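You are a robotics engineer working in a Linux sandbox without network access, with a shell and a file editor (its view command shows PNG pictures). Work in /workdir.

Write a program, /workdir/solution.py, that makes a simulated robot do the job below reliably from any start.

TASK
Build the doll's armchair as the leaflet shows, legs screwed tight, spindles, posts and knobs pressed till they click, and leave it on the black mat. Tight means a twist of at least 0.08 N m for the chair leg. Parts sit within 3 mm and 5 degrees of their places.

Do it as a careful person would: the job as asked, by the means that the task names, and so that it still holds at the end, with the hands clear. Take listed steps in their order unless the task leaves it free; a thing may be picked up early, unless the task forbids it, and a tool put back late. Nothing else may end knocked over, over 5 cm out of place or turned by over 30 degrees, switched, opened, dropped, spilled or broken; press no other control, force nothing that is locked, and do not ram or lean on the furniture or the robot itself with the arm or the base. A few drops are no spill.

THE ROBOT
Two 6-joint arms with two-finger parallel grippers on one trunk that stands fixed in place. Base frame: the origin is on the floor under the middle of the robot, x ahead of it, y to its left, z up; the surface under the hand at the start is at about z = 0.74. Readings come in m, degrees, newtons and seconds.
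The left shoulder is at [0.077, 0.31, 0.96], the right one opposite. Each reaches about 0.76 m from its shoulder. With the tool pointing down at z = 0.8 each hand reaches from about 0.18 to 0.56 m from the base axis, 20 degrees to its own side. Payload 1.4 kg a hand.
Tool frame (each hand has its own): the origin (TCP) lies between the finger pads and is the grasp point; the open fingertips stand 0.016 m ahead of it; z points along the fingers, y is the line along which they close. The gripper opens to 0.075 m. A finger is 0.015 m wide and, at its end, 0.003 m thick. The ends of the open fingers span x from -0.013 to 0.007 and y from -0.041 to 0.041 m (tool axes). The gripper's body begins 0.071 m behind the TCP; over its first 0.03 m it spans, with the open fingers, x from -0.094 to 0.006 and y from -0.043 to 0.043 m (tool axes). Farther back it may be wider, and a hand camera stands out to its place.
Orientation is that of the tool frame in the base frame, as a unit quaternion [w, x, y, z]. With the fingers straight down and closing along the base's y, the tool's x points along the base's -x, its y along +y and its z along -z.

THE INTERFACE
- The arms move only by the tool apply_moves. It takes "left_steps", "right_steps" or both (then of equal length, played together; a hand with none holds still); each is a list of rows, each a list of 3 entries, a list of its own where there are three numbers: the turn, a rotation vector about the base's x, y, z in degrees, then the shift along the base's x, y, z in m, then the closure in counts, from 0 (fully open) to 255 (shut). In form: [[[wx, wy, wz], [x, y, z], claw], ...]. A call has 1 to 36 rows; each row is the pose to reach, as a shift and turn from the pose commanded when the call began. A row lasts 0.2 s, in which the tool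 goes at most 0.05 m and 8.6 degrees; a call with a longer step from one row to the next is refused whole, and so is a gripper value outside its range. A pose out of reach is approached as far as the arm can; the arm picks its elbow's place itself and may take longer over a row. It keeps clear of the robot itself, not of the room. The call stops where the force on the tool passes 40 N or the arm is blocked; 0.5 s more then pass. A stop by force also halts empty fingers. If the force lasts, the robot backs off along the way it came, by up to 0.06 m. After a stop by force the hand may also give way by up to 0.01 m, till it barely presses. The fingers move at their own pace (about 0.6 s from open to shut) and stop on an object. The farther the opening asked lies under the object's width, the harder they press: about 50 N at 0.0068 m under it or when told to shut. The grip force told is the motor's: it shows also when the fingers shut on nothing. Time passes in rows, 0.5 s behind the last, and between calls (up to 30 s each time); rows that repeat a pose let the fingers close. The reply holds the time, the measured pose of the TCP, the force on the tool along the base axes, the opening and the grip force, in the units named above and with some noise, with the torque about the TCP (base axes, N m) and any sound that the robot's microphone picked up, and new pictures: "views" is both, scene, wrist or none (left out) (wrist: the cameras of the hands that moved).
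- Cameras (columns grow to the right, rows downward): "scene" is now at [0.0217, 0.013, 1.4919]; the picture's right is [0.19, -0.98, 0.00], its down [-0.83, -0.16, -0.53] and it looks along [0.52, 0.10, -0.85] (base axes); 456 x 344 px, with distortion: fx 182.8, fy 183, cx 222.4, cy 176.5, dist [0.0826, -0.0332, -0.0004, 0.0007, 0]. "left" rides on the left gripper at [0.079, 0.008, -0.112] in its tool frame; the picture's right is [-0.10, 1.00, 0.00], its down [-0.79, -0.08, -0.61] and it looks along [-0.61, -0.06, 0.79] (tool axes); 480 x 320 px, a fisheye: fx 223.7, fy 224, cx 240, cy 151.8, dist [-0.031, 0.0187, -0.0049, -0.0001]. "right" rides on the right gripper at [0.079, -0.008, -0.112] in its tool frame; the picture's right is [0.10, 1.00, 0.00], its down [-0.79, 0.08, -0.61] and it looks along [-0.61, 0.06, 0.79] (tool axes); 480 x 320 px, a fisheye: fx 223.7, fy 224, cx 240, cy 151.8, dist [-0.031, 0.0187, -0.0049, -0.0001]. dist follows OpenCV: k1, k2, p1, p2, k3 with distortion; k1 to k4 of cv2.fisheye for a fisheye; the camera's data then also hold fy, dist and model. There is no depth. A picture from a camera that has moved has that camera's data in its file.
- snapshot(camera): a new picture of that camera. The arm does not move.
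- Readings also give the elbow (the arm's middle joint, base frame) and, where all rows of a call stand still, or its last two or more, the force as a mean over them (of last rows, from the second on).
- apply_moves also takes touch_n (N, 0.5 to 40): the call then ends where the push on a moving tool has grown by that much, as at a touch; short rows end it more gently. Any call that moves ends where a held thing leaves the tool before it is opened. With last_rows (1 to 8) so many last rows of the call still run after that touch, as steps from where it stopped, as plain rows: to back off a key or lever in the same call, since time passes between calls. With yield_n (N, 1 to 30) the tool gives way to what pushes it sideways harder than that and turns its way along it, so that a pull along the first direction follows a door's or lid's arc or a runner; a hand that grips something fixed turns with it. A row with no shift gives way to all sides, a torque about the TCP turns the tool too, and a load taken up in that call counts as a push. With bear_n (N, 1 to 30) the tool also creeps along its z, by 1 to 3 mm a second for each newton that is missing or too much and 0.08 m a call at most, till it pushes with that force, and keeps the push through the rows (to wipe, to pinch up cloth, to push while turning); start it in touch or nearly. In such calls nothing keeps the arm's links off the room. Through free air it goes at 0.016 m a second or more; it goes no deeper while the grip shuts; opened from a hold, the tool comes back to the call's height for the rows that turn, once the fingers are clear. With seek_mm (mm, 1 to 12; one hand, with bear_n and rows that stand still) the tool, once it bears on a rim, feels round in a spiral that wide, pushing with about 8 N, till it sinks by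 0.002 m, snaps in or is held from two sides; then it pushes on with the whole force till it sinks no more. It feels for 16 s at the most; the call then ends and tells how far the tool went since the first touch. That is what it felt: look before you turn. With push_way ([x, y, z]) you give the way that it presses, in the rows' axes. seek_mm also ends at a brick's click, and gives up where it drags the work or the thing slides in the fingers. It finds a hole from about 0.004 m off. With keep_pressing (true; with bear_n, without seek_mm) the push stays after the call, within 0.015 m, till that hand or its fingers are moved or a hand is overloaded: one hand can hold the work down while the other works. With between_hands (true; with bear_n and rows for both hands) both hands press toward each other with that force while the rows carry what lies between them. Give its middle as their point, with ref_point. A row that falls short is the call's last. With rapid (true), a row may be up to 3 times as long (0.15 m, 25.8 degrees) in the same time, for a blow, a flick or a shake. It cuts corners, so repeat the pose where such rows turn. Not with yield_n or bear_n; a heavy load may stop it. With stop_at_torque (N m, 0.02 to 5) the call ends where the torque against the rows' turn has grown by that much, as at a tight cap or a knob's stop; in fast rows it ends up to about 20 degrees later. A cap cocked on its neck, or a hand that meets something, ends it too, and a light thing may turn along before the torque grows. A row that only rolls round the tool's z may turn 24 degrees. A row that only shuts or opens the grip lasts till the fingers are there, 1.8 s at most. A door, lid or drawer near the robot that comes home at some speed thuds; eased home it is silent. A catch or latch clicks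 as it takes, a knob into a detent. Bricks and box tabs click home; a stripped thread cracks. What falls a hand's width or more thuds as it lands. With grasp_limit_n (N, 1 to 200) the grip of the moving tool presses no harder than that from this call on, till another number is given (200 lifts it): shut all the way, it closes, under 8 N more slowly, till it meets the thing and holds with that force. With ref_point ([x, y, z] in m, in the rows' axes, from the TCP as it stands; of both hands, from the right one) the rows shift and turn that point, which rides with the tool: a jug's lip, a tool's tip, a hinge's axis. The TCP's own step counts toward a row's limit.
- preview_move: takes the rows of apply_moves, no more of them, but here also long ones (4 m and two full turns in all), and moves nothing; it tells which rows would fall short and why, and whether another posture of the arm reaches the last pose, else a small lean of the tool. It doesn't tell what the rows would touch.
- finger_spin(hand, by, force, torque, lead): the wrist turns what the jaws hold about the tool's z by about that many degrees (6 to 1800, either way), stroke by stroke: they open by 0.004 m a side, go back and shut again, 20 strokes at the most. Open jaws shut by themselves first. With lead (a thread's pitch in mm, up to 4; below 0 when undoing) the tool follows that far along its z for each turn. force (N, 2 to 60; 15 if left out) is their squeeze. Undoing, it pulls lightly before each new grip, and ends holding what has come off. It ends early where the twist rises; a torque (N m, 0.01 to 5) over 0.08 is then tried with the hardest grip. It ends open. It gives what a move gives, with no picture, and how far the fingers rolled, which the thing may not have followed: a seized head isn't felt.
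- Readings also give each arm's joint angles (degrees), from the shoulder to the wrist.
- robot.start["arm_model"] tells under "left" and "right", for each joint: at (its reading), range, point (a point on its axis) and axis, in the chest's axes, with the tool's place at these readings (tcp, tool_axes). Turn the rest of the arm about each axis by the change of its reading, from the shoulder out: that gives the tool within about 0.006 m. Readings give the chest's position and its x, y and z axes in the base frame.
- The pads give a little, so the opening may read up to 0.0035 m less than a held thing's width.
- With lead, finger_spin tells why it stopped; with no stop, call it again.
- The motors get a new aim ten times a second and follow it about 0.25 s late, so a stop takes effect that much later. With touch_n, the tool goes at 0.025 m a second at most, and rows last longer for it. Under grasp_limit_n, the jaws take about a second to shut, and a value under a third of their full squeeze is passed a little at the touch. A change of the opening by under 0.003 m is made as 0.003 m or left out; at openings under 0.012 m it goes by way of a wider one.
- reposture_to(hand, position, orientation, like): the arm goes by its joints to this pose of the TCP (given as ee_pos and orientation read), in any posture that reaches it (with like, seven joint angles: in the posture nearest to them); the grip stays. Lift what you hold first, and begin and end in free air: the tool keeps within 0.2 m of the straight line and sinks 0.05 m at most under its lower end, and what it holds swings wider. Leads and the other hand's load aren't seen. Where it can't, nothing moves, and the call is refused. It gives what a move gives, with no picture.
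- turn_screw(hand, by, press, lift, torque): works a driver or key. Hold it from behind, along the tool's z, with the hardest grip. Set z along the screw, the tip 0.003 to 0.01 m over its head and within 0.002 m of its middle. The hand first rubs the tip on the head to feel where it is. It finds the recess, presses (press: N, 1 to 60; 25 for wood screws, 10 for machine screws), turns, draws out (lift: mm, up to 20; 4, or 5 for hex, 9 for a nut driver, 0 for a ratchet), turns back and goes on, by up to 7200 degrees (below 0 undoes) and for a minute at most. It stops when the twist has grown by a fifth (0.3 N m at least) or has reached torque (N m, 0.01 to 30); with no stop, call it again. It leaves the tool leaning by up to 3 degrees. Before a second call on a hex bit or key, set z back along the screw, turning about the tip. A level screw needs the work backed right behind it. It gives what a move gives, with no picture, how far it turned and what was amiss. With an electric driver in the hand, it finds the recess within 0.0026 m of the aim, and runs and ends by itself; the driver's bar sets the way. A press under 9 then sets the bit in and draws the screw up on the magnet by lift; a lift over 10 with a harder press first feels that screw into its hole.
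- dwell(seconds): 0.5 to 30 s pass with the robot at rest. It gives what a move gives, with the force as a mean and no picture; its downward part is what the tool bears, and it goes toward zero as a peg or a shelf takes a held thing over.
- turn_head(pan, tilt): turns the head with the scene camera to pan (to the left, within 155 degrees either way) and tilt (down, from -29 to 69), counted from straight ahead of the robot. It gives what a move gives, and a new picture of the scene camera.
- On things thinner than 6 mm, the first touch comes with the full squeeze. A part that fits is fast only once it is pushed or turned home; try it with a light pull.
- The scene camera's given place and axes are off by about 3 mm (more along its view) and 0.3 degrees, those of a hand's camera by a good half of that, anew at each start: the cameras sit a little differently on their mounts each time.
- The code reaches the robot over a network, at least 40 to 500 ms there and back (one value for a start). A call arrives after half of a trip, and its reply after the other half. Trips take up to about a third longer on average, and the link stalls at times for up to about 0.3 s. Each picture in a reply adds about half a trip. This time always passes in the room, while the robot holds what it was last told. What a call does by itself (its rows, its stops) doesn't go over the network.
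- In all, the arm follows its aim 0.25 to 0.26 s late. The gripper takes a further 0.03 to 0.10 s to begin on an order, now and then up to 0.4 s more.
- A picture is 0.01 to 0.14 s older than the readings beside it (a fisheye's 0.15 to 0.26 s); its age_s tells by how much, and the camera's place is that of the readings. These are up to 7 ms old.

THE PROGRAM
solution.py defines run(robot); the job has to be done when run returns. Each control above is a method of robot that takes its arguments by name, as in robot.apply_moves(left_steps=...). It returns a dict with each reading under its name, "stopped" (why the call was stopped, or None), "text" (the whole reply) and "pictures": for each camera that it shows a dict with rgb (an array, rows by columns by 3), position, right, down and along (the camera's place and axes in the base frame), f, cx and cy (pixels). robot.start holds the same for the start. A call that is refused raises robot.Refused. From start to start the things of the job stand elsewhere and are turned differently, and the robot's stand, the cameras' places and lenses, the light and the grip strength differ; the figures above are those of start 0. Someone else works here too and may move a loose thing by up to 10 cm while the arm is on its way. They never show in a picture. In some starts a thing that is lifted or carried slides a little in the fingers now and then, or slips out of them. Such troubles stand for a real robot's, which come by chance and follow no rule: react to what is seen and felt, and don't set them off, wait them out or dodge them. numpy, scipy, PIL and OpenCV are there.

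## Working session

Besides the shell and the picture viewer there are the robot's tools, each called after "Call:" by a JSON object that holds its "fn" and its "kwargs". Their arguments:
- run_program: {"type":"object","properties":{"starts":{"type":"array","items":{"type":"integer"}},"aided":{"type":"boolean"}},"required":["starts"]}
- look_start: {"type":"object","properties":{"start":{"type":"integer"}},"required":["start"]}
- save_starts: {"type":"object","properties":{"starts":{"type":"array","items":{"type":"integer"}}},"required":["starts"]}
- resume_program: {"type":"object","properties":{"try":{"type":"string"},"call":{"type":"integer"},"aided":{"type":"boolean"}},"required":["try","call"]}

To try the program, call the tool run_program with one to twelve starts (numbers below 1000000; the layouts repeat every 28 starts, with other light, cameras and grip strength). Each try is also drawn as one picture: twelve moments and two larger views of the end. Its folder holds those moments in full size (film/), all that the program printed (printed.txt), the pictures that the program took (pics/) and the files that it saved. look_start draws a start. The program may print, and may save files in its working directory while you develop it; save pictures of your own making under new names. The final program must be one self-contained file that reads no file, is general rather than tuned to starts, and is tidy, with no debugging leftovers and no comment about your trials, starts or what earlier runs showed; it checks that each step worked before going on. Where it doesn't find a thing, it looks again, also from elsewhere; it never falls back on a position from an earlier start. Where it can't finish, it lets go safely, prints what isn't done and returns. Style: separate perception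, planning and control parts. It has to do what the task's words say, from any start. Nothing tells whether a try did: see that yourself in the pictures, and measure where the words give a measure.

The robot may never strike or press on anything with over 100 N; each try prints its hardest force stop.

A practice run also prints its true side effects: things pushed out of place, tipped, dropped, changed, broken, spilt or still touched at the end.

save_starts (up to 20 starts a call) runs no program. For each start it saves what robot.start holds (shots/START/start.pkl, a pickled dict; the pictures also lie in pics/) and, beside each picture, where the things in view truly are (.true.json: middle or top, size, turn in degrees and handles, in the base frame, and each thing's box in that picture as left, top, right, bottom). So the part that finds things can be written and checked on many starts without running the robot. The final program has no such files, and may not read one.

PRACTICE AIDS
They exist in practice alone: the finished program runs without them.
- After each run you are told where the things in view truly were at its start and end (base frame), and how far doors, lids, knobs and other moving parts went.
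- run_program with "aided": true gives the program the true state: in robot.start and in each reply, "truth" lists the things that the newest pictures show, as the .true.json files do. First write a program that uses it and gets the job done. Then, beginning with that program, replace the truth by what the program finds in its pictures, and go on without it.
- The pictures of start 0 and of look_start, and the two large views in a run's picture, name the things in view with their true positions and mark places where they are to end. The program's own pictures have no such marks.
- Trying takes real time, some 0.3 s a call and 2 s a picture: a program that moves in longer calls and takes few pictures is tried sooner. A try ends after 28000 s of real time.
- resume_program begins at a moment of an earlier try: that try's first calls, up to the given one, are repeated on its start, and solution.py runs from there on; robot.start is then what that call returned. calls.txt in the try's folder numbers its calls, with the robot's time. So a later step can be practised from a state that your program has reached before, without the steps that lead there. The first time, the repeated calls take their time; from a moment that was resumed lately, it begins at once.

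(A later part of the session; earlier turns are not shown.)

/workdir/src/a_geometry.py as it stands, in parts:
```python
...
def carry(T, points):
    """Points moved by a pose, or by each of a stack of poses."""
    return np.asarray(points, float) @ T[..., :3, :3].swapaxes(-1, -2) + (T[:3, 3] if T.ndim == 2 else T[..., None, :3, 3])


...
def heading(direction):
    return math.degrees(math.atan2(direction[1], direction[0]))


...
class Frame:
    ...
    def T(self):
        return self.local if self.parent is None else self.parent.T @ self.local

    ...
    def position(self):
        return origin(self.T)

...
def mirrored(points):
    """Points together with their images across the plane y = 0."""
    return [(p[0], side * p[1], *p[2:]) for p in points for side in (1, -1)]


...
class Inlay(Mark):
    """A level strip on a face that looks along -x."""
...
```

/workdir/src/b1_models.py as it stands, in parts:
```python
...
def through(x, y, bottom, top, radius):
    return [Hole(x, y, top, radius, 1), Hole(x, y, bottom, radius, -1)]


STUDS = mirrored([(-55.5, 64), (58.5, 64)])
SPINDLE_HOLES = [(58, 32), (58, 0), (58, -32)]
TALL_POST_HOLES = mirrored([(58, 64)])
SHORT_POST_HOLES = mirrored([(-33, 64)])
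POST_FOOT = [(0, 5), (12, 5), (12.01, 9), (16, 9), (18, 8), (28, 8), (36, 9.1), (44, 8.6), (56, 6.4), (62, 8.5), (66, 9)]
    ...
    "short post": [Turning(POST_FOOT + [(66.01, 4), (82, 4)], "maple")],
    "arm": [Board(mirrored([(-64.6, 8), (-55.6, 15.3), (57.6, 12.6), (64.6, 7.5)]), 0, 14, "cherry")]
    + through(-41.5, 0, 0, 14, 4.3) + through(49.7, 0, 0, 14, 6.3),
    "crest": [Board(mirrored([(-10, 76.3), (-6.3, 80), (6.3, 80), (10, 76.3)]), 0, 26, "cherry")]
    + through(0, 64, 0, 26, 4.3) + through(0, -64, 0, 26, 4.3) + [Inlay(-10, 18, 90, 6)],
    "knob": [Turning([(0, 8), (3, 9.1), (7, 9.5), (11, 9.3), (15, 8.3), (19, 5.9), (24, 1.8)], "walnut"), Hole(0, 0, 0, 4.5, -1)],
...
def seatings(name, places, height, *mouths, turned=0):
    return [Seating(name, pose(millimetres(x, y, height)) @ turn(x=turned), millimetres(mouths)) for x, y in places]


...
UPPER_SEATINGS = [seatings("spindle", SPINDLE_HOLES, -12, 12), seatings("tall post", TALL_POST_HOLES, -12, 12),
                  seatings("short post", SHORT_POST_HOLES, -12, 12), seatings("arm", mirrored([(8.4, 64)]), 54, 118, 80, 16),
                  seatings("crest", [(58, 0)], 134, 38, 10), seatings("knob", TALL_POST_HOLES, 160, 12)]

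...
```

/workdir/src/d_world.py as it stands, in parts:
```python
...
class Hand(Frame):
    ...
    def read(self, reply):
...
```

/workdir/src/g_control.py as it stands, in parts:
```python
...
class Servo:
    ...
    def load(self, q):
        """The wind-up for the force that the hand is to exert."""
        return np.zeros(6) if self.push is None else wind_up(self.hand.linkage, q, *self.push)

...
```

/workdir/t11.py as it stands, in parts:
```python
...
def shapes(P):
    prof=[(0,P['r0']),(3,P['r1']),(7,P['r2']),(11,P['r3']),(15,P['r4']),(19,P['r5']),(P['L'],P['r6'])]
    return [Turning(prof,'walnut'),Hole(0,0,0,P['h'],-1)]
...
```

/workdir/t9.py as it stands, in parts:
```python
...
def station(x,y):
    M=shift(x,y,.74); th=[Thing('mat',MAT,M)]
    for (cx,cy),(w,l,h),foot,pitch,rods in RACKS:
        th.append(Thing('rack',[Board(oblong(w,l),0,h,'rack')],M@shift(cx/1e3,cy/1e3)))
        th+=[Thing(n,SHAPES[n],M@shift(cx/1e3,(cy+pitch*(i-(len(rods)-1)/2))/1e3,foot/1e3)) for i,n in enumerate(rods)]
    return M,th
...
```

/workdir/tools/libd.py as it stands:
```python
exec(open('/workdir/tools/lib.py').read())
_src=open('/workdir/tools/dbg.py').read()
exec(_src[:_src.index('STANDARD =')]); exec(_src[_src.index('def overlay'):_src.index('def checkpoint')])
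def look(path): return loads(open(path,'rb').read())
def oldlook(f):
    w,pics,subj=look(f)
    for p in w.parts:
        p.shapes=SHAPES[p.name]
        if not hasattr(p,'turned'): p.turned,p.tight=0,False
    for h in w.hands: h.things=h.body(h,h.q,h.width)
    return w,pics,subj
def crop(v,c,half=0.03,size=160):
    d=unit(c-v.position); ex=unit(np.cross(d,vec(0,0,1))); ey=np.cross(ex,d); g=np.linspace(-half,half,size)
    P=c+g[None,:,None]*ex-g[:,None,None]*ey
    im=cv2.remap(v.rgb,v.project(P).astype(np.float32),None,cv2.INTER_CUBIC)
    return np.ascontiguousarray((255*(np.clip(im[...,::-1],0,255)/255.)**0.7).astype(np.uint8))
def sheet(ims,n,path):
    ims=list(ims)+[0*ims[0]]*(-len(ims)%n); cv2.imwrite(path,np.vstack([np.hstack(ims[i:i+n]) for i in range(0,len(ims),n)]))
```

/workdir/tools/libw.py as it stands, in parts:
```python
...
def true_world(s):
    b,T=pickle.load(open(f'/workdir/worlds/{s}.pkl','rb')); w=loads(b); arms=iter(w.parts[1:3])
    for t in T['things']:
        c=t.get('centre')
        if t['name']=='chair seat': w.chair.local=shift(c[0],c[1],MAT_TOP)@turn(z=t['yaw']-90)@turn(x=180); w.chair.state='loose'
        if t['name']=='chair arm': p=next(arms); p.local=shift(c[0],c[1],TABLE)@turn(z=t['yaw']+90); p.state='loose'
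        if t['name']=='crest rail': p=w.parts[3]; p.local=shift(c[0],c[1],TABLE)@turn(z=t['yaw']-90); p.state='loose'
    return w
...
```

View /tmp/top.png

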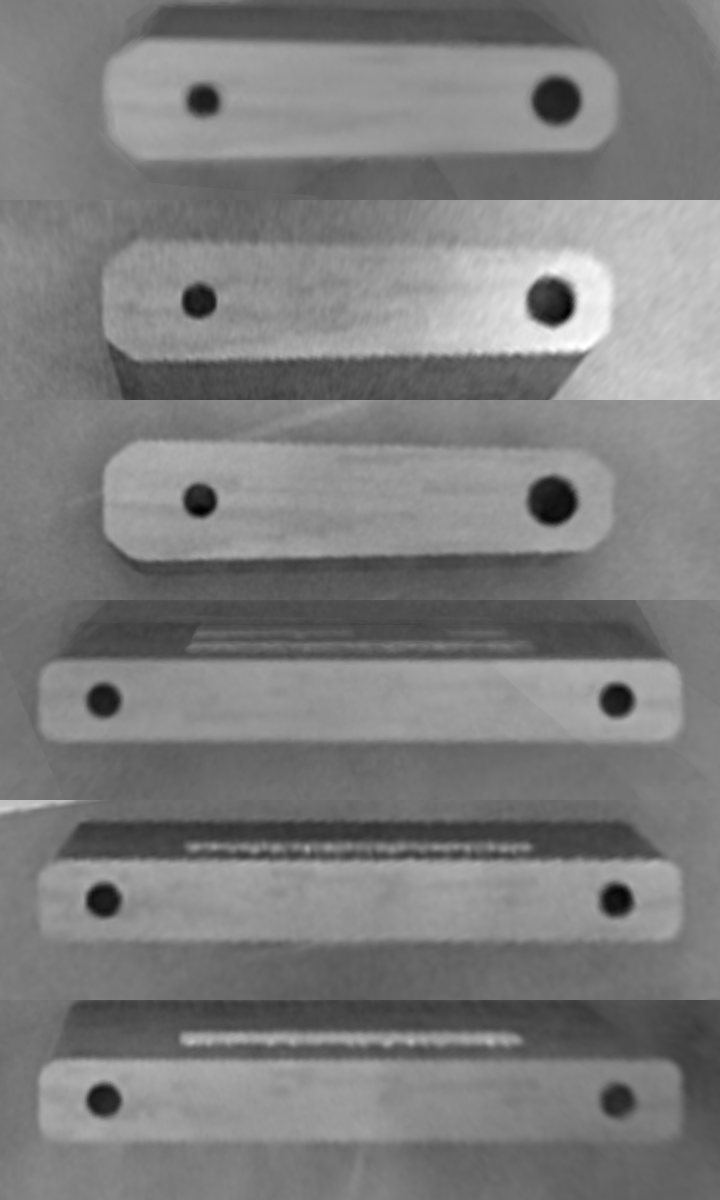

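```bash
cd /workdir; python3 - <<'E'
import re
p='src/b1_models.py'; s=open(p).read()
s=s.replace('SPINDLE_HOLES = [(58, 32), (58, 0), (58, -32)]','SPINDLE_HOLES = [(53, 30), (53, 0), (53, -30)]')
s=s.replace('TALL_POST_HOLES = mirrored([(58, 64)])','TALL_POST_HOLES = mirrored([(53, 64)])')
s=s.replace('SHORT_POST_HOLES = mirrored([(-33, 64)])','SHORT_POST_HOLES = mirrored([(-35, 64)])')
s=s.replace('''mirrored([(-64.6, 8), (-55.6, 15.3), (57.6, 12.6), (64.6, 7.5)]), 0, 14, "cherry")]
    + through(-41.5, 0, 0, 14, 4.3) + through(49.7, 0, 0, 14, 6.3),''','''mirrored([(-63.7, 8), (-56, 15), (56.5, 12.6), (63.7, 7)]), 0, 14, "cherry")]
    + through(-39.5, 0, 0, 14, 4.4) + through(48.5, 0, 0, 14, 6.4),''')
s=s.replace('through(0, 64, 0, 26, 4.3) + through(0, -64, 0, 26, 4.3) + [Inlay(-10, 18, 90, 6)]','through(0, 64, 0, 26, 4.4) + through(0, -64, 0, 26, 4.4) + [Inlay(-10, 18, 86, 6)]')
s=s.replace('mirrored([(8.4, 64)]), 54','mirrored([(4.5, 64)]), 54').replace('seatings("crest", [(58, 0)]','seatings("crest", [(53, 0)]')
open(p,'w').write(s)
E
grep -n -E "stopped|Stopped|TROUBLE|screwed|force" runs/013_start1/printed.txt | grep -v "stops so far: 1\b.*xxxx" | cut -c1-220 | head -12
```

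```text
92:[124 269s w443] ##  screwed 1104.0 seat loose [0.428 0.135 0.752] x-20 z[-0.  0. -1.]
156:[214 461s w879] ##  screwed 1104.0 seat loose [0.423 0.172 0.752] x-47 z[-0.01 -0.   -1.  ]
199:[274 609s w1199] apply_moves stops so far: 1, the hardest at 40 N | stopped in row 2 (left hand): the force on the tool passed its limit at 40 N (the readings are from after the stop); the commanded pose is now the m
201:Trouble: the left hand was stopped: stopped in row 2 (left hand): the force on the tool passed its limit at 40 N (the readings are from after the stop); the commanded pose is now the measured one
202:[274 609s w1199] ## TROUBLE the left hand was stopped: stopped in row 2 (left hand): the force on the tool passed its limit at 40 N (the readings are from after the stop); the commanded pose is now the measured one c
212:[280 617s w1217] ## TROUBLE the seat is not where it should be look < screw < mount < persist
272:[320 674s w1345] ##  screwed 1164.0 seat loose [0.36  0.196 0.751] x-98 z[ 0. -0. -1.]
374:[368 783s w1589] ## TROUBLE the leg does not find its place engage < insert < mount < persist
469:[429 926s w1821] ##  screwed 1068.0 seat loose [0.347 0.196 0.751] x-105 z[ 0. -0. -1.]
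480:[435 940s w1871] ## TROUBLE no way to turn the chair over plan_laying < turn_upright < persist
484:[437 973s w1933] ## TROUBLE no way to turn the chair over plan_laying < turn_upright < persist
488:[439 1004s w1995] ## TROUBLE no way to turn the chair over plan_laying < turn_upright < persist
```

```bash
cd /workdir; grep -n -B7 -m1 "TROUBLE" runs/013_start4/printed.txt | cut -c1-200; for r in runs/01[23]*; do grep -h -o "heard: .*" $r/printed.txt; done | cut -c1-40 | sort | uniq -c
```

```text
45-[62 119s w196]   rel leg pins [[0.9, 0.5, 3.0]] tilt [ 0.1 -0.1 -0.1] F [-5.3  3.7  0.9] click False
46-[64 125s w200] left [ 0.4772 -0.0447  0.8521] q [-37.  38.  94.   2.  -8.   2.] lag [ 0.2 -0.7 -0.   0.8 -0.2 -0.1] F [ 2.6 -3.  -1.2] M [-0.02 -0.04  0.01] w 41.5 miss [-2.3  1.3 -4.9] [ 0.3  0.5 
47-[67 135s w210] look 0.87/753 | r  r[-0.12 -0.56 -0.04] t[ 4.4 -2.   0.6] | leg 0.72 r[-0.04  0.05 -0.  ] t[0.6 0.3 0.2] | seat 0.85 r[ 0.05  0.01 -0.12] t[-1.8 -1.1 -0.2]
48-[68 141s w215] right [ 0.5042 -0.0773  0.8209] q [ 26.  69.  32.  82.  14. -85.] lag [ 0.5 -0.3  0.7 -0.9  0.3 -0.4] F [-7.5 -3.3 -0.1] M [-0.03 -0.07 -0.05] w 39.7 miss [-2.4 -0.3 -2. ] [-0.2  1. 
49-[69 141s w217] look 0.85/696 | r  r[ 3.09  0.49 -0.3 ] t[-1.9  2.5 -0.7] | seat 0.77 r[ 0.09 -0.13 -0.28] t[0.3 0.3 0.1]
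50-[69 141s w217]   settle False [-6.   0.4 -0.4]
51-Trouble: a straight move is out of the right hand's reach
52:[69 141s w217] ## TROUBLE a straight move is out of the right hand's reach glide < glide < arc < screw < mount < persist
      1 heard: snap
      2 heard: thud
```

```bash
cd /workdir; sed -n 186,211p runs/013_start1/printed.txt | sed 's/stops so far: 1, the hardest at 40 N//' | cut -c1-230; grep -l thud runs/013*/printed.txt; grep -B2 -A1 thud runs/013*/printed.txt | cut -c1-170 | head -8
```

```text
[254 551s w1051]   settle False [-1.4 -0.1 -0.6]
[256 559s w1076] left [0.4304 0.2618 0.82  ] q [ -5.  27. 107.  42. -17.  87.] lag [ 0.4  0.8 -0.9  0.8 -0.5  0.9] F [-3.2 -2.2  1. ] M [0.04 0.35 0.04] w 21.4 miss [-0.9  0.6 -1.5] [-0.2 -0.6  0.2]
[258 566s w1087] left [0.4303 0.2549 0.8209] q [ -6.  28. 106.  42.  14. -83.] lag [ 0.   0.3  0.2 -0.3  0.4 -0.3] F [-3.4  0.2 -0.9] M [-0.01 -0.03 -0.03] w 39.4 miss [-0.5 -2.4 -0.6] [-0.2  0.1 -0.5]
[259 566s w1089] look 0.85/592 | l  r[-0.01 -0.04  0.02] t[ 0.  -0.1 -0.1] | seat 0.81 r[-0.01 -0.    0.47] t[-0.8 -0.9  0. ]
[260 568s w1091]   settle True [ 0.7 -0.   0.1]
[262 576s w1117] left [0.4316 0.2624 0.8204] q [ -5.  28. 106.  42. -17.  87.] lag [ 0.3  0.6 -0.4  0.3 -0.1  0.9] F [-2.9 -0.5  1.6] M [ 0.15 -0.04  0.08] w 21.4 miss [-0.5  0.  -0.6] [-0.6 -0.3  0.4]
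[264 584s w1129] left [0.4318 0.2572 0.8209] q [ -6.  28. 106.  42.  14. -83.] lag [ 0.   0.2  0.4 -0.5  0.1 -0.1] F [-3.6  0.5  0. ] M [-0.04 -0.04 -0.07] w 39.4 miss [ 0.1 -1.3 -0.1] [ 0.1  0.  -0.2]
[265 584s w1130] look 0.83/595 | l  r[-0.04 -0.02 -0.03] t[-0.3  0.   0.1] | seat 0.78 r[0.   0.   0.25] t[-0.2 -0.2 -0. ]
[266 585s w1132]   settle True [ 0.7 -1.1 -0.1]
[268 593s w1159] left [0.4332 0.2651 0.8196] q [ -5.  28. 106.  42. -17.  87.] lag [ 0.1  0.5 -0.3  0.5 -0.6  0.9] F [-4.7  0.6  1.2] M [ 0.02 -0.15  0.07] w 21.4 miss [ 0.7  2.4 -0.9] [-0.1 -0.5  0.5]
[270 600s w1170] left [0.4322 0.258  0.8207] q [ -6.  28. 106.  42.  14. -83.] lag [-0.1  0.4  0.2 -0.2  0.1 -0.3] F [-1.6  0.7  0.2] M [-0.05 -0.03 -0.06] w 39.4 miss [ 0.2 -0.7  0.1] [ 0.  -0.1 -0.3]
[271 600s w1172] look 0.85/603 | l  r[-0.03  0.   -0.05] t[ 0.1  0.2 -0. ] | seat 0.80 r[-0.    0.01  1.29] t[-1.4 -1.4  0.1]
[272 602s w1174]   settle True [ 0.2  0.6 -0.5]
[274 609s w1199] apply_moves  | stopped in row 2 (left hand): the force on the tool passed its limit at 40 N (the readings are from after the stop); the commanded pose is now the measured one
[274 609s w1199] left [0.4132 0.2508 0.8191] q [ -5.  26. 109.  38. -18.  57.] lag [ 0.1 -0.2  0.6 -0.7 -0.3  0.3] F [-1.7 -2.9  1.9] M [ 0.05  0.04 -0.05] w 21.4 miss [-21.3 -13.6  -0.9] [-2.1  5.  28.5]
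Trouble: the left hand was stopped: stopped in row 2 (left hand): the force on the tool passed its limit at 40 N (the readings are from after the stop); the commanded pose is now the measured one
[274 609s w1199] ## TROUBLE the left hand was stopped: stopped in row 2 (left hand): the force on the tool passed its limit at 40 N (the readings are from after the stop); the commanded pose is now the measured one check < glide <
[275 610s w1201] apply_moves 
[276 611s w1204] apply_moves 
[277 612s w1205] apply_moves 
[278 616s w1212] apply_moves 
[279 617s w1215] apply_moves 
[280 617s w1216] look 0.58/932 | l  r[ 0.03  0.19 -0.14] t[ 0.2 -0.3 -0.3] | leg 0.15 r[ 0.14  0.03 -0.  ] t[-0.2  0.2 -0. ] | seat 0.08 r[ 0.01 -0.    0.03] t[-0.7 -3.   0. ]
[280 617s w1216] look 0.64/969 | l  r[ 0.01  0.2  -0.15] t[ 0.2 -0.6 -0.3] | leg 0.73 r[-0.14 -0.68  0.  ] t[-0.5  0.6  0.7] | seat 0.26 r[ 0.27 -0.01 -9.55] t[23.   6.  -0.5]
[280 617s w1217] look 0.75/700 | l  r[ 0.03  0.17 -0.14] t[ 0.3 -0.3 -0.2] | leg 0.10 r[-0.41  0.13 -0.  ] t[-0.   0.3  0.1]
Trouble: the seat is not where it should be
runs/013_start0/printed.txt
runs/013_start0/printed.txt-
runs/013_start0/printed.txt-[589 1359s w2443] ##   push None spindle pins [[0.9, -0.5, 15.3]] tilt [ 0.  -0.2  0. ] F [-0.7  0.2 -1.7] click False 
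runs/013_start0/printed.txt:[591 1364s w2450] apply_moves heard: thud
runs/013_start0/printed.txt-[591 1364s w2450] right [ 0.4494 -0.068   1.0186] q [31. 10. 94. 30.  1. -3.] lag [-0.2 -1.1  1.   0.5  0.7  0.5] F [2.1 1.7 0.6] M [-0.01 -0.
```

```bash
cd /workdir; sed -n 157,185p runs/013_start1/printed.txt | grep -v settle | cut -c1-200; grep -h "screwed" runs/01[13]*/printed.txt | awk '{print $6}' | sort -n | uniq -c | tr '\n' ';'
```

```text
[214 461s w879] CHECKPOINT ## mounted leg
[217 466s w889] look 0.90/339 | l  r[ 0.18 -0.01 -0.17] t[ 0.3  0.3 -0.7] | leg 0.52 r[-0.13 -0.12 -0.  ] t[-0.2 -0.  -0. ]
[218 469s w891] left [0.4892 0.4087 0.8351] q [ 15.  40.  83.  51.  14. -74.] lag [ 0.7  0.6  0.9 -1.2 -0.   0.8] F [ 0.3 -0.3  1.6] M [0.   0.03 0.03] w 42.5 miss [-0.8 -0.6  1.7] [ 0.2 -0.  -0.2]
[219 469s w893] look 0.93/358 | l  r[-0.04 -0.04  0.06] t[0.6 0.4 0.7] | leg 0.81 r[ 0.01  0.23 -0.  ] t[-0.  0. -0.]
[220 471s w895] left [0.4899 0.4166 0.8066] q [ 16.  43.  85.  46.  14. -73.] lag [ 0.7  0.5  1.1 -1.2 -0.9  1. ] F [0.5 0.  1.6] M [0.06 0.02 0.03] w 42.5 miss [-0.2 -0.4  1. ] [ 0.2 -0.   0. ]
[221 473s w897] ##  took left leg held [0.489 0.419 0.796] x90 z[-0.  0.  1.] lean 15 w 21.4
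[222 475s w902] left [0.4877 0.4161 0.8326] q [ 16.  41.  81.  52.  14. -73.] lag [ 0.4 -1.6  0.2 -0.1 -0.7  0.7] F [ 0.1 -0.7 -1.8] M [ 0.02 -0.08  0.  ] w 21.4 miss [-1.7 -0.3 -7.6] [-0.2  0.8 -0. ]
[226 486s w928] look 0.87/876 0.80/624 | l  r[-0.01  0.19 -0.1 ] t[-0.3 -0.2  0. ] | r  r[ 0.44  0.32 -0.19] t[-1.2 -0.9 -0.6] | leg 0.70 r[ 0.14 -1.27  0.01] t[1.1 0.2 0.9] | seat 0.82 r[0.19 0.1  0.
[227 489s w932] left [0.428  0.2575 0.8331] q [ -6.  24. 110.  30.  -0.  -3.] lag [ 0.5  0.5  0.5 -0.6 -0.9  0.7] F [-1.   0.3  0.6] M [0.03 0.04 0.02] w 21.4 miss [-1.5  1.3 -1.6] [ 0.3 -0.  -0. ]
[229 489s w936] look 0.88/867 0.78/624 | l  r[0.04 0.02 0.2 ] t[-0.1 -0.7  0.2] | r  r[ 0.01  0.02 -0.01] t[ 0.4  0.  -0.1] | leg 0.68 r[0.   0.13 0.  ] t[0.1 0.  0. ] | seat 0.81 r[0.04 0.06 0.04] t[
[231 493s w943] left [0.4291 0.2561 0.8227] q [ -6.  24. 111.  27.  -0.  -4.] lag [ 0.6  0.7  0.5 -0.4 -0.8  0.1] F [ 0.4 -0.3  0.4] M [ 0.09 -0.09 -0.06] w 21.4 miss [-0.3 -0.2  0.1] [-0.  -0.4  0.2]
[231 493s w943]   rel leg pins [[0.1, -0.2, 4.1]] tilt [-0.  -0.4  0.2] F [ 0.4 -0.3  0.4] click False
[231 493s w943] ##  engaged 11.0 leg pins [[0.1, -0.2, 4.1]] tilt [-0.  -0.4  0.2] F [ 0.4 -0.3  0.4] click False
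[232 494s w946] left [0.4289 0.2565 0.8216] q [ -6.  25. 111.  27.  -0.  -4.] lag [ 0.6  0.9 -0.  -0.7 -0.8  0.9] F [-3.4 -0.2  1.4] M [-0.05 -0.1   0.04] w 21.4 miss [-0.4  0.2  2. ] [ 0.  -0.3  0. ]
[232 494s w946]   rel leg pins [[-0.1, 0.2, 3.0]] tilt [ 0.  -0.3  0. ] F [-3.4 -0.2  1.4] click False
[234 499s w952] left [0.4133 0.2563 0.8753] q [ -6.  16. 110.  37.  -0.  -4.] lag [-0.2 -0.7 -0.7  0.8 -0.4  0.1] F [ 0.5  0.4 -1.9] M [-0.02 -0.07 -0.01] w 41.6 miss [-1.  -1.  -4.1] [-0.1 -0.1  0.1]
[237 508s w967] look 0.87/990 | l  r[ 0.05 -0.11 -0.02] t[-0.6  0.3 -0.8] | leg 0.83 r[ 0.21 -0.12 -0.  ] t[0.7 0.2 0.2] | seat 0.85 r[-0.03  0.05  0.1 ] t[-1.  -0.4 -0.1]
[238 514s w974] left [0.4306 0.2538 0.8216] q [ -7.  28. 106.  43.  14. -84.] lag [-0.1  0.2  0.3 -0.4  0.3 -0.1] F [-3.3  1.7  0.1] M [-0.06 -0.04 -0.05] w 38.5 miss [-0.7 -1.6 -1.2] [-0.1  0.2 -0.2]
[239 514s w977] look 0.84/586 | l  r[ 0.06 -0.08 -0.14] t[ 0.6 -0.6 -0.1] | seat 0.79 r[ 0.13 -0.02 -0.02] t[ 0.3 -0.2  0.1]
[242 523s w999] left [0.4315 0.2595 0.8207] q [ -5.  28. 106.  42. -17.  87.] lag [ 0.4  0.7 -0.8  0.8 -0.4  0.8] F [-4.7 -1.3  0.9] M [ 0.12 -0.07  0.11] w 21.4 miss [-0.6  0.3 -1.7] [-0.3 -0.5  0.1]
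[244 531s w1010] left [0.4307 0.2538 0.8222] q [ -6.  28. 106.  43.  14. -84.] lag [-0.1  0.4  0.1 -0.3  0.3 -0.3] F [-6.7  1.5  0.5] M [-0.06 -0.08 -0.06] w 39.4 miss [-0.9 -1.4 -0.2] [-0.2  0.1 -0.4
[245 531s w1012] look 0.87/589 | l  r[ 0.07  0.01 -0.01] t[ 0.2  0.1 -0. ] | seat 0.84 r[0.07 0.01 0.42] t[-1.  -0.6  0.1]
[248 540s w1033] left [0.4305 0.2594 0.8208] q [ -5.  28. 106.  42. -17.  87.] lag [ 0.5  0.8 -0.8  0.6 -0.2  1.3] F [-3.7 -1.2  0.8] M [ 0.04 -0.04  0.08] w 21.4 miss [-2.  -0.8 -1.1] [-0.5 -0.2  0.5
[250 548s w1044] left [0.4317 0.2553 0.8222] q [ -6.  28. 105.  43.  14. -84.] lag [ 0.   0.2  0.5 -0.7  0.1 -0. ] F [-4.9  1.7 -0.5] M [-0.05 -0.05 -0.04] w 39.4 miss [-0.3 -1.   0.3] [ 0.1  0.2 -0. 
[251 548s w1046] look 0.84/593 | l  r[-0.04  0.03 -0.09] t[-0.1  0.1  0.2] | seat 0.78 r[ 0.06 -0.01 -0.49] t[-1.  -0.3  0. ]
      1 1068.0;      1 1080.0;      1 1088.0;     12 1092.0;      1 1100.0;     10 1104.0;      1 1112.0;      1 1164.0;
```

```bash
cd /workdir; python3 -c "
import cv2,numpy as np
a=[cv2.resize(cv2.imread('runs/013_start1/look/%s.jpg'%n),(640,427)) for n in ('0271','0280')]
cv2.imwrite('/tmp/a.png',np.hstack(a))"
```

```text
(no output)
```

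View /tmp/a.png

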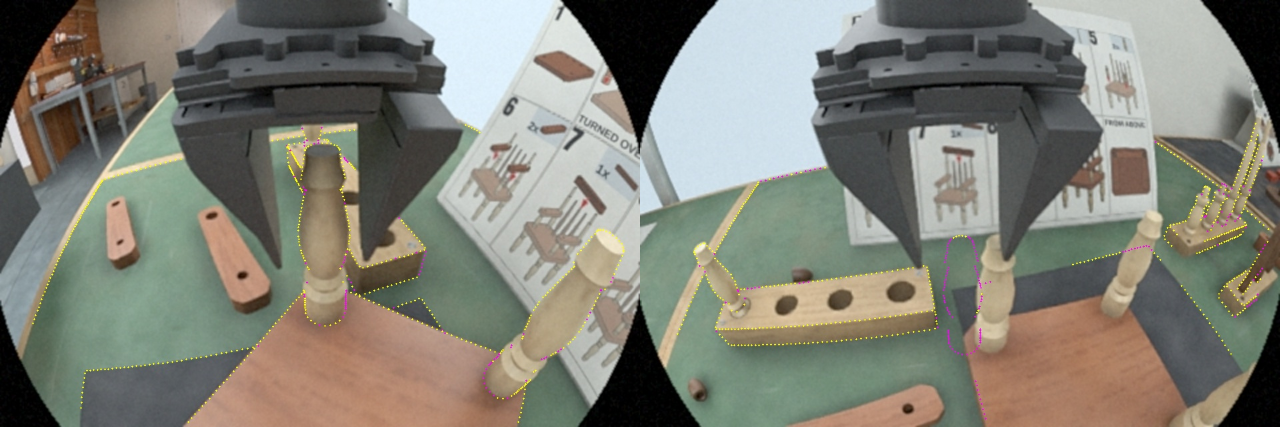

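```bash
cd /workdir; python3 - <<'E'
import pickle,numpy as np
np.set_printoptions(precision=3,suppress=True,linewidth=200)
L=pickle.load(open('runs/013_start1/log.pkl','rb'))
for n,c,kw,r,s in L:
    if n in (261,262,267,268,273,274):
        print(n,len(kw['left_steps']),r['time_s'],r['left_ee_pos'],r['left_wrist_force'],r['left_ft_torque'],r['left_gripper_width'],'aim-q',(s['left'][0]-s['left'][1]).round(1))
E
python3 - <<'E'
exec(open('/workdir/tools/libd.py').read())
for n in ('0271','0280'):
    w,p,s=look(f'/workdir/runs/013_start1/look/{n}.pkl'); print(w.station.position, w.chair.position, heading(w.chair.T[:3,0]), [r.position.round(3) for r in w.racks][0])
E
ls runs/013_start1/film; grep -n "" runs/013_start1/calls.txt | sed -n 272,276p | cut -c1-150
```

```text
261 26 574.1 [0.4336, 0.2618, 0.822] [-4.0, -0.9, 2.7] [0.09, 0.03, 0.11] 0.0214 aim-q [ 0.3  2.5 -2.4  7.  -1.3 22.7]
262 4 575.6 [0.4333, 0.2618, 0.8215] [-2.9, -0.5, 1.6] [0.15, -0.04, 0.08] 0.0214 aim-q [ 0.3  1.1 -0.   0.5  0.1  0.9]
267 26 591.1 [0.4342, 0.2644, 0.8212] [-0.6, 0.4, 3.0] [-0.11, 0.35, 0.11] 0.0214 aim-q [ 0.3  2.7 -2.8  7.8 -2.1 23.4]
268 4 592.6 [0.4349, 0.2645, 0.8207] [-4.7, 0.6, 1.2] [0.02, -0.15, 0.07] 0.0214 aim-q [ 0.1  1.  -0.   0.7 -0.5  0.9]
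273 25 607.9 [0.436, 0.263, 0.821] [-6.5, 0.1, 2.6] [-0.01, -0.11, 0.09] 0.0214 aim-q [ 0.6  3.1 -3.5  9.7 -2.5 30.8]
274 5 608.8 [0.4142, 0.2489, 0.8195] [-1.7, -2.9, 1.9] [0.05, 0.04, -0.05] 0.0214 aim-q [ 1.3  3.1 -3.5  5.5  0.7 31.4]
[0.3801 0.1351 0.74  ] [0.422  0.1765 0.7423] -47.88550899849058 [0.49  0.391 0.74 ]
[0.3801 0.1351 0.74  ] [0.4221 0.1785 0.7422] -49.17605504104858 [0.49  0.391 0.74 ]
00_0s.png
01_33s.png
02_67s.png
03_122s.png
04_180s.png
05_263s.png
06_380s.png
07_538s.png
08_691s.png
09_859s.png
10_1003s.png
11_1137s.png
272:272 601.9 s apply_moves
273:273 607.9 s apply_moves
274:274 608.8 s apply_moves
275:275 609.9 s apply_moves
276:276 611.2 s apply_moves
```

```bash
cd /workdir; cat tools/mock.py; cat tools/libw.py; cat tools/mockall.sh; head -12 /tmp/mockall.txt | cut -c1-150
```

```text
"""Kinematic stand-in for the simulator: checks logic and planning only.  usage: mock.py start [vision] [fault=kind@n,...]"""
exec(open('/workdir/tools/libw.py').read())
import copy, traceback
ALL=LEG_SEATINGS+sum(UPPER_SEATINGS,[])
class Mock:
    class Refused(Exception): pass
    def __init__(s,n,vision,faults=()):
        s.vision,s.faults,s.t,s.n,s.pics=vision,dict(faults),0.,0,0; s.rng=np.random.default_rng(n)
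        s.start=pickle.load(open(f'/workdir/shots/{n%28}/start.pkl','rb')); w=s.w=true_world(n%28); s.takes=0; s.worst={}
        spots=[c for c in pickle.load(open('/workdir/worlds/knobs.pkl','rb'))[n%28][:2] if c[1]-w.station.position[1]>0.11 or c[0]-w.station.position[0]<-0.13]
        for p in w.parts[4:6]:
            if spots: c=spots.pop(0); p.local=shift(c[0],c[1],TABLE)@turn(z=s.rng.uniform(0,360))@RESTS['knob'][0]; p.state='loose'
            else: s.scatter(p,w.station.position+(0,.25,0),0.22)
        s.cmd={h:h.linkage.tool(h.q) for h in w.hands}; s.claw={h:0 for h in w.hands}; s.leg={}; s.rig=None
        for h in w.hands: s.place(h,h.q,0.075)
        s.carried={}
    def scatter(s,p,near,within):
        w=s.w
        while True:
            c=near+s.rng.uniform(-within,within,3)
            if not w.on_bench(c,p.shapes[0].radius) or not 0.22<c[0]<0.56 or abs(c[1])>0.4: continue
            T=shift(c[0],c[1],w.floor_at(c))@turn(z=s.rng.uniform(0,360))@RESTS[p.name][0]
            if clearance(carry_probes(T[None],p.probes),[t for t in w.surroundings() if t not in (p,w.mat,w.bench,w.border)],0.05)[0]>0.025 and w.floor_at(c)==TABLE: break
        p.parent,p.local,p.state=None,T,'loose'
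    def place(s,h,q,width):
        h.q,h.width=q,width; h.local=h.linkage.tool(q); h.things=h.body(h,q,width)
    def reply(s,text=''):
        r=dict(stopped=None,text=text,time_s=s.t,pictures={})
        for h in s.w.hands:
            r.update({h.side+'_ee_pos':origin(h.T),h.side+'_orientation':np.roll(Rotation.from_matrix(h.T[:3,:3]).as_quat(),1),h.side+'_gripper_width':h.width,h.side+'_wrist_force':[0,0,0],h.side+'_ft_torque':[0,0,0]})
        return r
    def pinched(s,h):
        g=np.array([(x,y,z) for x in (-.005,0,.004) for z in (0,.006,.012) for y in np.arange(-h.width/2,h.width/2,0.0005)]); best=(0,None,0)
        for p in s.w.parts:
            if p.state=='unseen' or length(p.position-h.position)>0.25: continue
            y=g[p.clearance(carry(h.T,g))<0,1]
            if len(y)>2 and np.ptp(y)>best[0]: best=(np.ptp(y)+0.0002,p,(y.max()+y.min())/2)
        return best
    def seat_of(s,p):
        for x in ALL:
            o=carry(inverse(s.w.chair.T@x.pose),p.position)
            if x.name==p.name and length(o[:2])<0.005 and o[2]<x.mouths[0]: return x
    def drop(s,h):
        p,h.held=h.held,None; p.attach(None); x=s.seat_of(p); w=s.w
        if x: p.parent,p.local,p.state=w.chair,x.pose,'mounted'; return
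        p.state='loose'; best=None
        for rest in w.rests(p):
            a=angle_between(p.T[2,:3],rest[2,:3]) if not isinstance(p.shapes[0],Turning) else abs(p.T[2,2]-rest[2,2])
            if best is None or a<best[0]: best=(a,rest)
        k=2 if isinstance(p.shapes[0],Turning) and abs(best[1][2,2])<.9 else int(np.abs(best[1][2,:2]).argmin())
        yaw=heading(p.T[:3,k])-heading(best[1][:3,k]); m=p.middle
        if p is w.chair and best[1][2,2]>.9 and best[0]>4: p.local=lowering(p.T,h.T,lying_side(p),best[0])[0]; m=p.middle
        p.local=shift(m[0],m[1],w.floor_at(m))@turn(z=yaw)@best[1]
    def apply_moves(s,**kw):
        text=''; stopped=None
        for h in s.w.hands:
            rows=kw.get(h.side+'_steps')
            if not rows: continue
            assert 1<=len(rows)<=36; base=s.cmd[h]; last=np.zeros(6); b=next(x for x in s.rig.world.hands if x.side==h.side); servo=s.rig.servos[b]
            for r,d,claw in rows:
                assert length(vec(r)-last[:3])<=8.6 and length(vec(d)-last[3:])<=0.05; last=np.r_[r,d]; s.t+=0.2
                s.cmd[h]=pose(origin(base)+d,rotation_of(r)@base[:3,:3]); aim=h.linkage.joints(s.cmd[h]); before=h.T
                if np.isnan(aim).any(): print('MOCK: unreachable aim'); continue
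                if (len(rows)>8 and claw==s.claw[h] and (s.leg.get(h) or length(vec(r))>1e-3) or r is rows[-1][0]):
                    aim=aim-servo.load(h.q); s.place(h,np.clip(h.q,aim-FRICTION,aim+FRICTION),h.width)
                if h in s.leg:
                    leg=s.leg[h]; a=-rotvec_of(h.T[:3,:3]@before[:3,:3].T)[2]; over=max(leg.turned+a-1080,0); leg.turned+=a-over
                    s.w.chair.local=turn_about(leg.position,(0,0,-over))@s.w.chair.local
                if claw!=s.claw[h]:
                    s.claw[h]=claw; width=float(np.interp(claw,(0,100,190,255),(.075,.0461,.019,0)))
                    if claw==255:
                        width,p,y=s.pinched(h)
                        if p is not None and p.name=='leg' and p.state=='mounted':
                            if servo_screwing(): s.leg[h]=p; p=None
                            else: p=s.w.chair
                        if p is not None:
                            p.attach(h); p.local=shift(y=-y)@p.local; p.state,h.held='held',p; s.takes+=1; s.carried[h]=0
                    else:
                        s.leg.pop(h,None)
                        if h.held: s.drop(h)
                    s.place(h,h.q,width)
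            if h.held:
                s.carried[h]+=1; f=s.faults.get(s.takes)
                if f=='slide' and s.carried[h]==3: h.held.local=turn(y=12)@shift(z=0.005)@h.held.local; print('MOCK: slide',h.held.name)
                if f=='slip' and s.carried[h]==3:
                    p=h.held; s.drop(h); s.place(h,h.q,0.0); stopped='slipped'; print('MOCK: slip',p.name)
                    if p is not s.w.chair: s.scatter(p,p.middle,0.15)
            if h.held and servo.push is not None and servo.push[0][2]<-10 and s.seat_of(h.held): text='heard: click'
            for name,things in (('hand',h.things[:4]),('load',s.w.assembly(h.held) if h.held else [])):
                own=s.w.assembly(h.held) if h.held else []
                obs=[t for t in s.w.surroundings()+s.w.other(h).things if t not in own and t is not s.leg.get(h) and (name=='hand' or t.name in('finger','housing','camera','link','leaflet'))]
                for t in things:
                    for o in obs:
                        c=clearance(carry_probes(t.T[None],t.probes),[o])[0]
                        if c<-0.0015: print(f'MOCK: touch {h.side} {t.name} - {o.name} {1000*c:.1f} at call {s.n}')
        s.t+=0.9; s.n+=1; r=s.reply(text); r['stopped']=stopped; return r
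    def turn_head(s,**k): return s.reply()
    def snapshot(s,camera):
        s.t+=0.7; s.n+=1; s.pics+=1; r=s.reply(); w=s.w; pic=dict(s.start['pictures'][camera])
        if s.faults.get(s.takes+1)=='move':
            h=w.hands[camera=='right']; near=[p for p in w.parts if p.state=='loose' and length(p.middle-h.position)<0.08]
            if near: s.scatter(near[0],near[0].middle,0.08); print('MOCK: moved',near[0].name); del s.faults[s.takes+1]
        v=w.view(camera,pic); T=v.T; pic.update(position=origin(T),right=T[:3,0],down=T[:3,1],along=T[:3,2])
        if s.vision:
            px=np.stack(np.meshgrid(*[np.arange(n) for n in v.size]),-1); rays=v.rays(px)
            rg,ti=cast(v.position,rays.reshape(-1,3),w.scene(v)); rg=rg.reshape(px.shape[:2]); ti=ti.reshape(px.shape[:2]+(3,))
            ti=np.where(np.isnan(ti),np.where(np.isfinite(rg)[...,None],(0.5,0.1,-0.25),(0.2,-0.15,0.02)),ti)+(-0.25,0.17,4.45/4)
            g=4*ti[...,2]-(ti[...,0]-ti[...,1])/3; rgb=np.exp(np.stack([g+ti[...,0],g,g-ti[...,1]],-1))
            P=rays*np.minimum(rg,3)[...,None]; nrm=unit(np.cross(np.roll(P,-1,0)-P,np.roll(P,-1,1)-P))
            rgb=rgb*(0.75+0.25*np.abs(nrm@unit(vec(.3,.2,1))))[...,None]-6
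            pic['rgb']=np.clip(cv2.GaussianBlur(rgb.astype(np.float32),(0,0),0.7)+s.rng.normal(0,1.5,rgb.shape),0,255).astype(np.uint8)
        r['pictures']={camera:pic}; return r
def servo_screwing(): return any(f.name=='screw' for f in traceback.extract_stack())
def blind(m):
    def twin(w,p):
        c=[t for t in m.w.parts if t.name==p.name]; return min(c,key=lambda t:length(t.middle-p.middle))
    def track(w,pictures,subjects=(),least=0):
        missing=[]
        for p in subjects:
            t=twin(w,p)
            if length(t.middle-p.middle)>0.015: missing.append(p); continue
            T=t.T
            if isinstance(p.shapes[0],Turning): T=T@turn(z=heading((inverse(T)@p.T)[:3,0]))
            p.local=T if p.parent is None else inverse(p.parent.T)@T
        return missing
    def candidates(w,p,view,near=None,within=1.):
        known=[x for x in w.parts if x is not p and x.name==p.name and x.state!='unseen']
        return [t.T for t in m.w.parts if t.name==p.name and t.state=='loose' and all(length(t.middle-k.middle)>0.012 for k in known) and (near is None or length(t.middle-near)<within)]
    def identify(w,p,view,guesses): p.parent,p.local,p.state=None,guesses[0],'loose'; p.doubt=p.drift(); return .9
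    def survey(w,pic): w.head=m.w.head; w.station.local=m.w.station.local; w.leaflet.local=m.w.leaflet.local; return True
    World.track,World.candidates,World.identify,World.survey=track,candidates,identify,survey
    World.calibrate=lambda *a:None; World.is_gone=lambda *a:False
    World.choose_pose=lambda w,p,*a: setattr(p,'local',inverse(p.parent.T)@twin(w,p).T)
def trace(cls,*names):
    for name in names:
        def f(self,*a,_f=getattr(cls,name),_n=name,**k):
            t=time.process_time(); r0=M.t
            try: return _f(self,*a,**k)
            finally: print(f'   {_n}',*[getattr(x,'name',None) or getattr(getattr(x,'hand',None),'side','') for x in a],f'cpu {time.process_time()-t:.0f} robot {M.t-r0:.0f}',flush=True)
        setattr(cls,name,f)
if __name__=='__main__':
    n=int(sys.argv[1]); faults=[(int(x.split('@')[1]),x.split('@')[0]) for x in sys.argv[2:] if '@' in x]
    M=Mock(n,'vision' in sys.argv,faults)
    if not M.vision: blind(M)
    _init=Rig.__init__
    def init(self,*a): _init(self,*a); M.rig=self
    Rig.__init__=init
    if 'trace' in sys.argv: trace(Job,'mount','get_ready'); trace(Fitter,'lay_down','stand_up','put_down'); trace(Finder,'find')
    if 'dump' in sys.argv:
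        _c=Job.clear_away
        def c(self): open(f'/tmp/mock{n}.pkl','wb').write(dumps(self.world)); _c(self)
        Job.clear_away=c
    if 'exp' in sys.argv:
        os.makedirs('/tmp/expdir',exist_ok=True); os.chdir('/tmp/expdir'); exec(open('/workdir/tools/dbg.py').read()); STATE=None; exec(open('/workdir/exp.py').read())
    run(M); print(f'start {n}: robot {M.t:.0f}s calls {M.n} pics {M.pics} cpu {time.process_time():.0f} takes {M.takes}', 'true mounted',sum(p.state=='mounted' for p in M.w.parts),'yaw %.0f'%heading(M.w.chair.T[:3,0]))
exec(open('/workdir/tools/libd.py').read())
def true_world(s):
    b,T=pickle.load(open(f'/workdir/worlds/{s}.pkl','rb')); w=loads(b); arms=iter(w.parts[1:3])
    for t in T['things']:
        c=t.get('centre')
        if t['name']=='chair seat': w.chair.local=shift(c[0],c[1],MAT_TOP)@turn(z=t['yaw']-90)@turn(x=180); w.chair.state='loose'
        if t['name']=='chair arm': p=next(arms); p.local=shift(c[0],c[1],TABLE)@turn(z=t['yaw']+90); p.state='loose'
        if t['name']=='crest rail': p=w.parts[3]; p.local=shift(c[0],c[1],TABLE)@turn(z=t['yaw']-90); p.state='loose'
    return w
def mount(w,seating):
    p=next(p for p in w.parts if p.name==seating.name and p.state!='mounted'); p.parent,p.local,p.state=w.chair,seating.pose,'mounted'; return p
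#!/bin/bash
# mockall.sh "starts" extra args
cd /workdir; export OMP_NUM_THREADS=1 OPENBLAS_NUM_THREADS=1; S=$1; shift
echo $S | tr ' ' '\n' | xargs -P2 -I{} sh -c "timeout 1500 python3 tools/mock.py {} trace dump $* > /tmp/m{}.txt 2>&1"
for s in $S; do grep -v "^   [a-z]" /tmp/m$s.txt | sed 's/ at call.*//; s/ -[0-9.]*$//' | grep -v "^The chair is built" | cut -c1-150 | uniq -c | tail -8; done
      5 MOCK: touch left finger - crest
      1 start 1: robot 1656s calls 731 pics 213 cpu 174 takes 21 true mounted 16 yaw 0
      1 MOCK: touch left finger - leg
      6 Trouble: no way to take hold of the arm
      1 Giving up: no way to take hold of the arm
      1 Not done: 1 x arm, 1 x crest, 2 x knob
      1 start 4: robot 1418s calls 621 pics 184 cpu 77 takes 15 true mounted 12 yaw
      6 Trouble: no way to turn the chair over
      1 Giving up: no way to turn the chair over
      1 Not done: 3 x spindle, 2 x tall post, 2 x short post, 2 x arm, 1 x crest, 2 x knob, standing the chair on the mat
      1 start 5: robot 816s calls 340 pics 102 cpu 617 takes 4 true mounted 4 yaw
      1 MOCK: touch left finger - leg
```

```bash
cd /workdir; cat > tools/t32.py <<'E'
exec(open('/workdir/tools/libw.py').read())
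K=pickle.load(open('/workdir/worlds/knobs.pkl','rb'))
ims=[]
def px(p): return (int(150-p[1]*240),int(195-(p[0]-0.1)*240))
for s in range(28):
    w=true_world(s); im=np.full((200,300,3),255,np.uint8)
    for t,c in [(w.bench,(200,230,200)),(w.mat,(150,150,150)),(w.leaflet,(230,200,200))]+[(r,(100,180,220)) for r in w.racks]+[(p,(40,70,170)) for p in w.parts[:4]]:
        P=carry(t.T,t.shapes[0].corners); h=cv2.convexHull(np.array([px(p) for p in P])); cv2.fillConvexPoly(im,h,c)
    for c in K[s][:2]: cv2.circle(im,px(c),3,(0,0,0),-1)
    for y in (0.3,-0.3): cv2.circle(im,px((0.06,y)),int(0.58*240),(255,0,0),1)
    cv2.putText(im,f'{s} {w.station.position[0]:.2f},{w.station.position[1]:.2f}',(2,14),0,0.45,(0,0,0))
    ims.append(im)
sheet(ims,5,'/tmp/a.png')
E
python3 tools/t32.py
```

```text
(no output)
```

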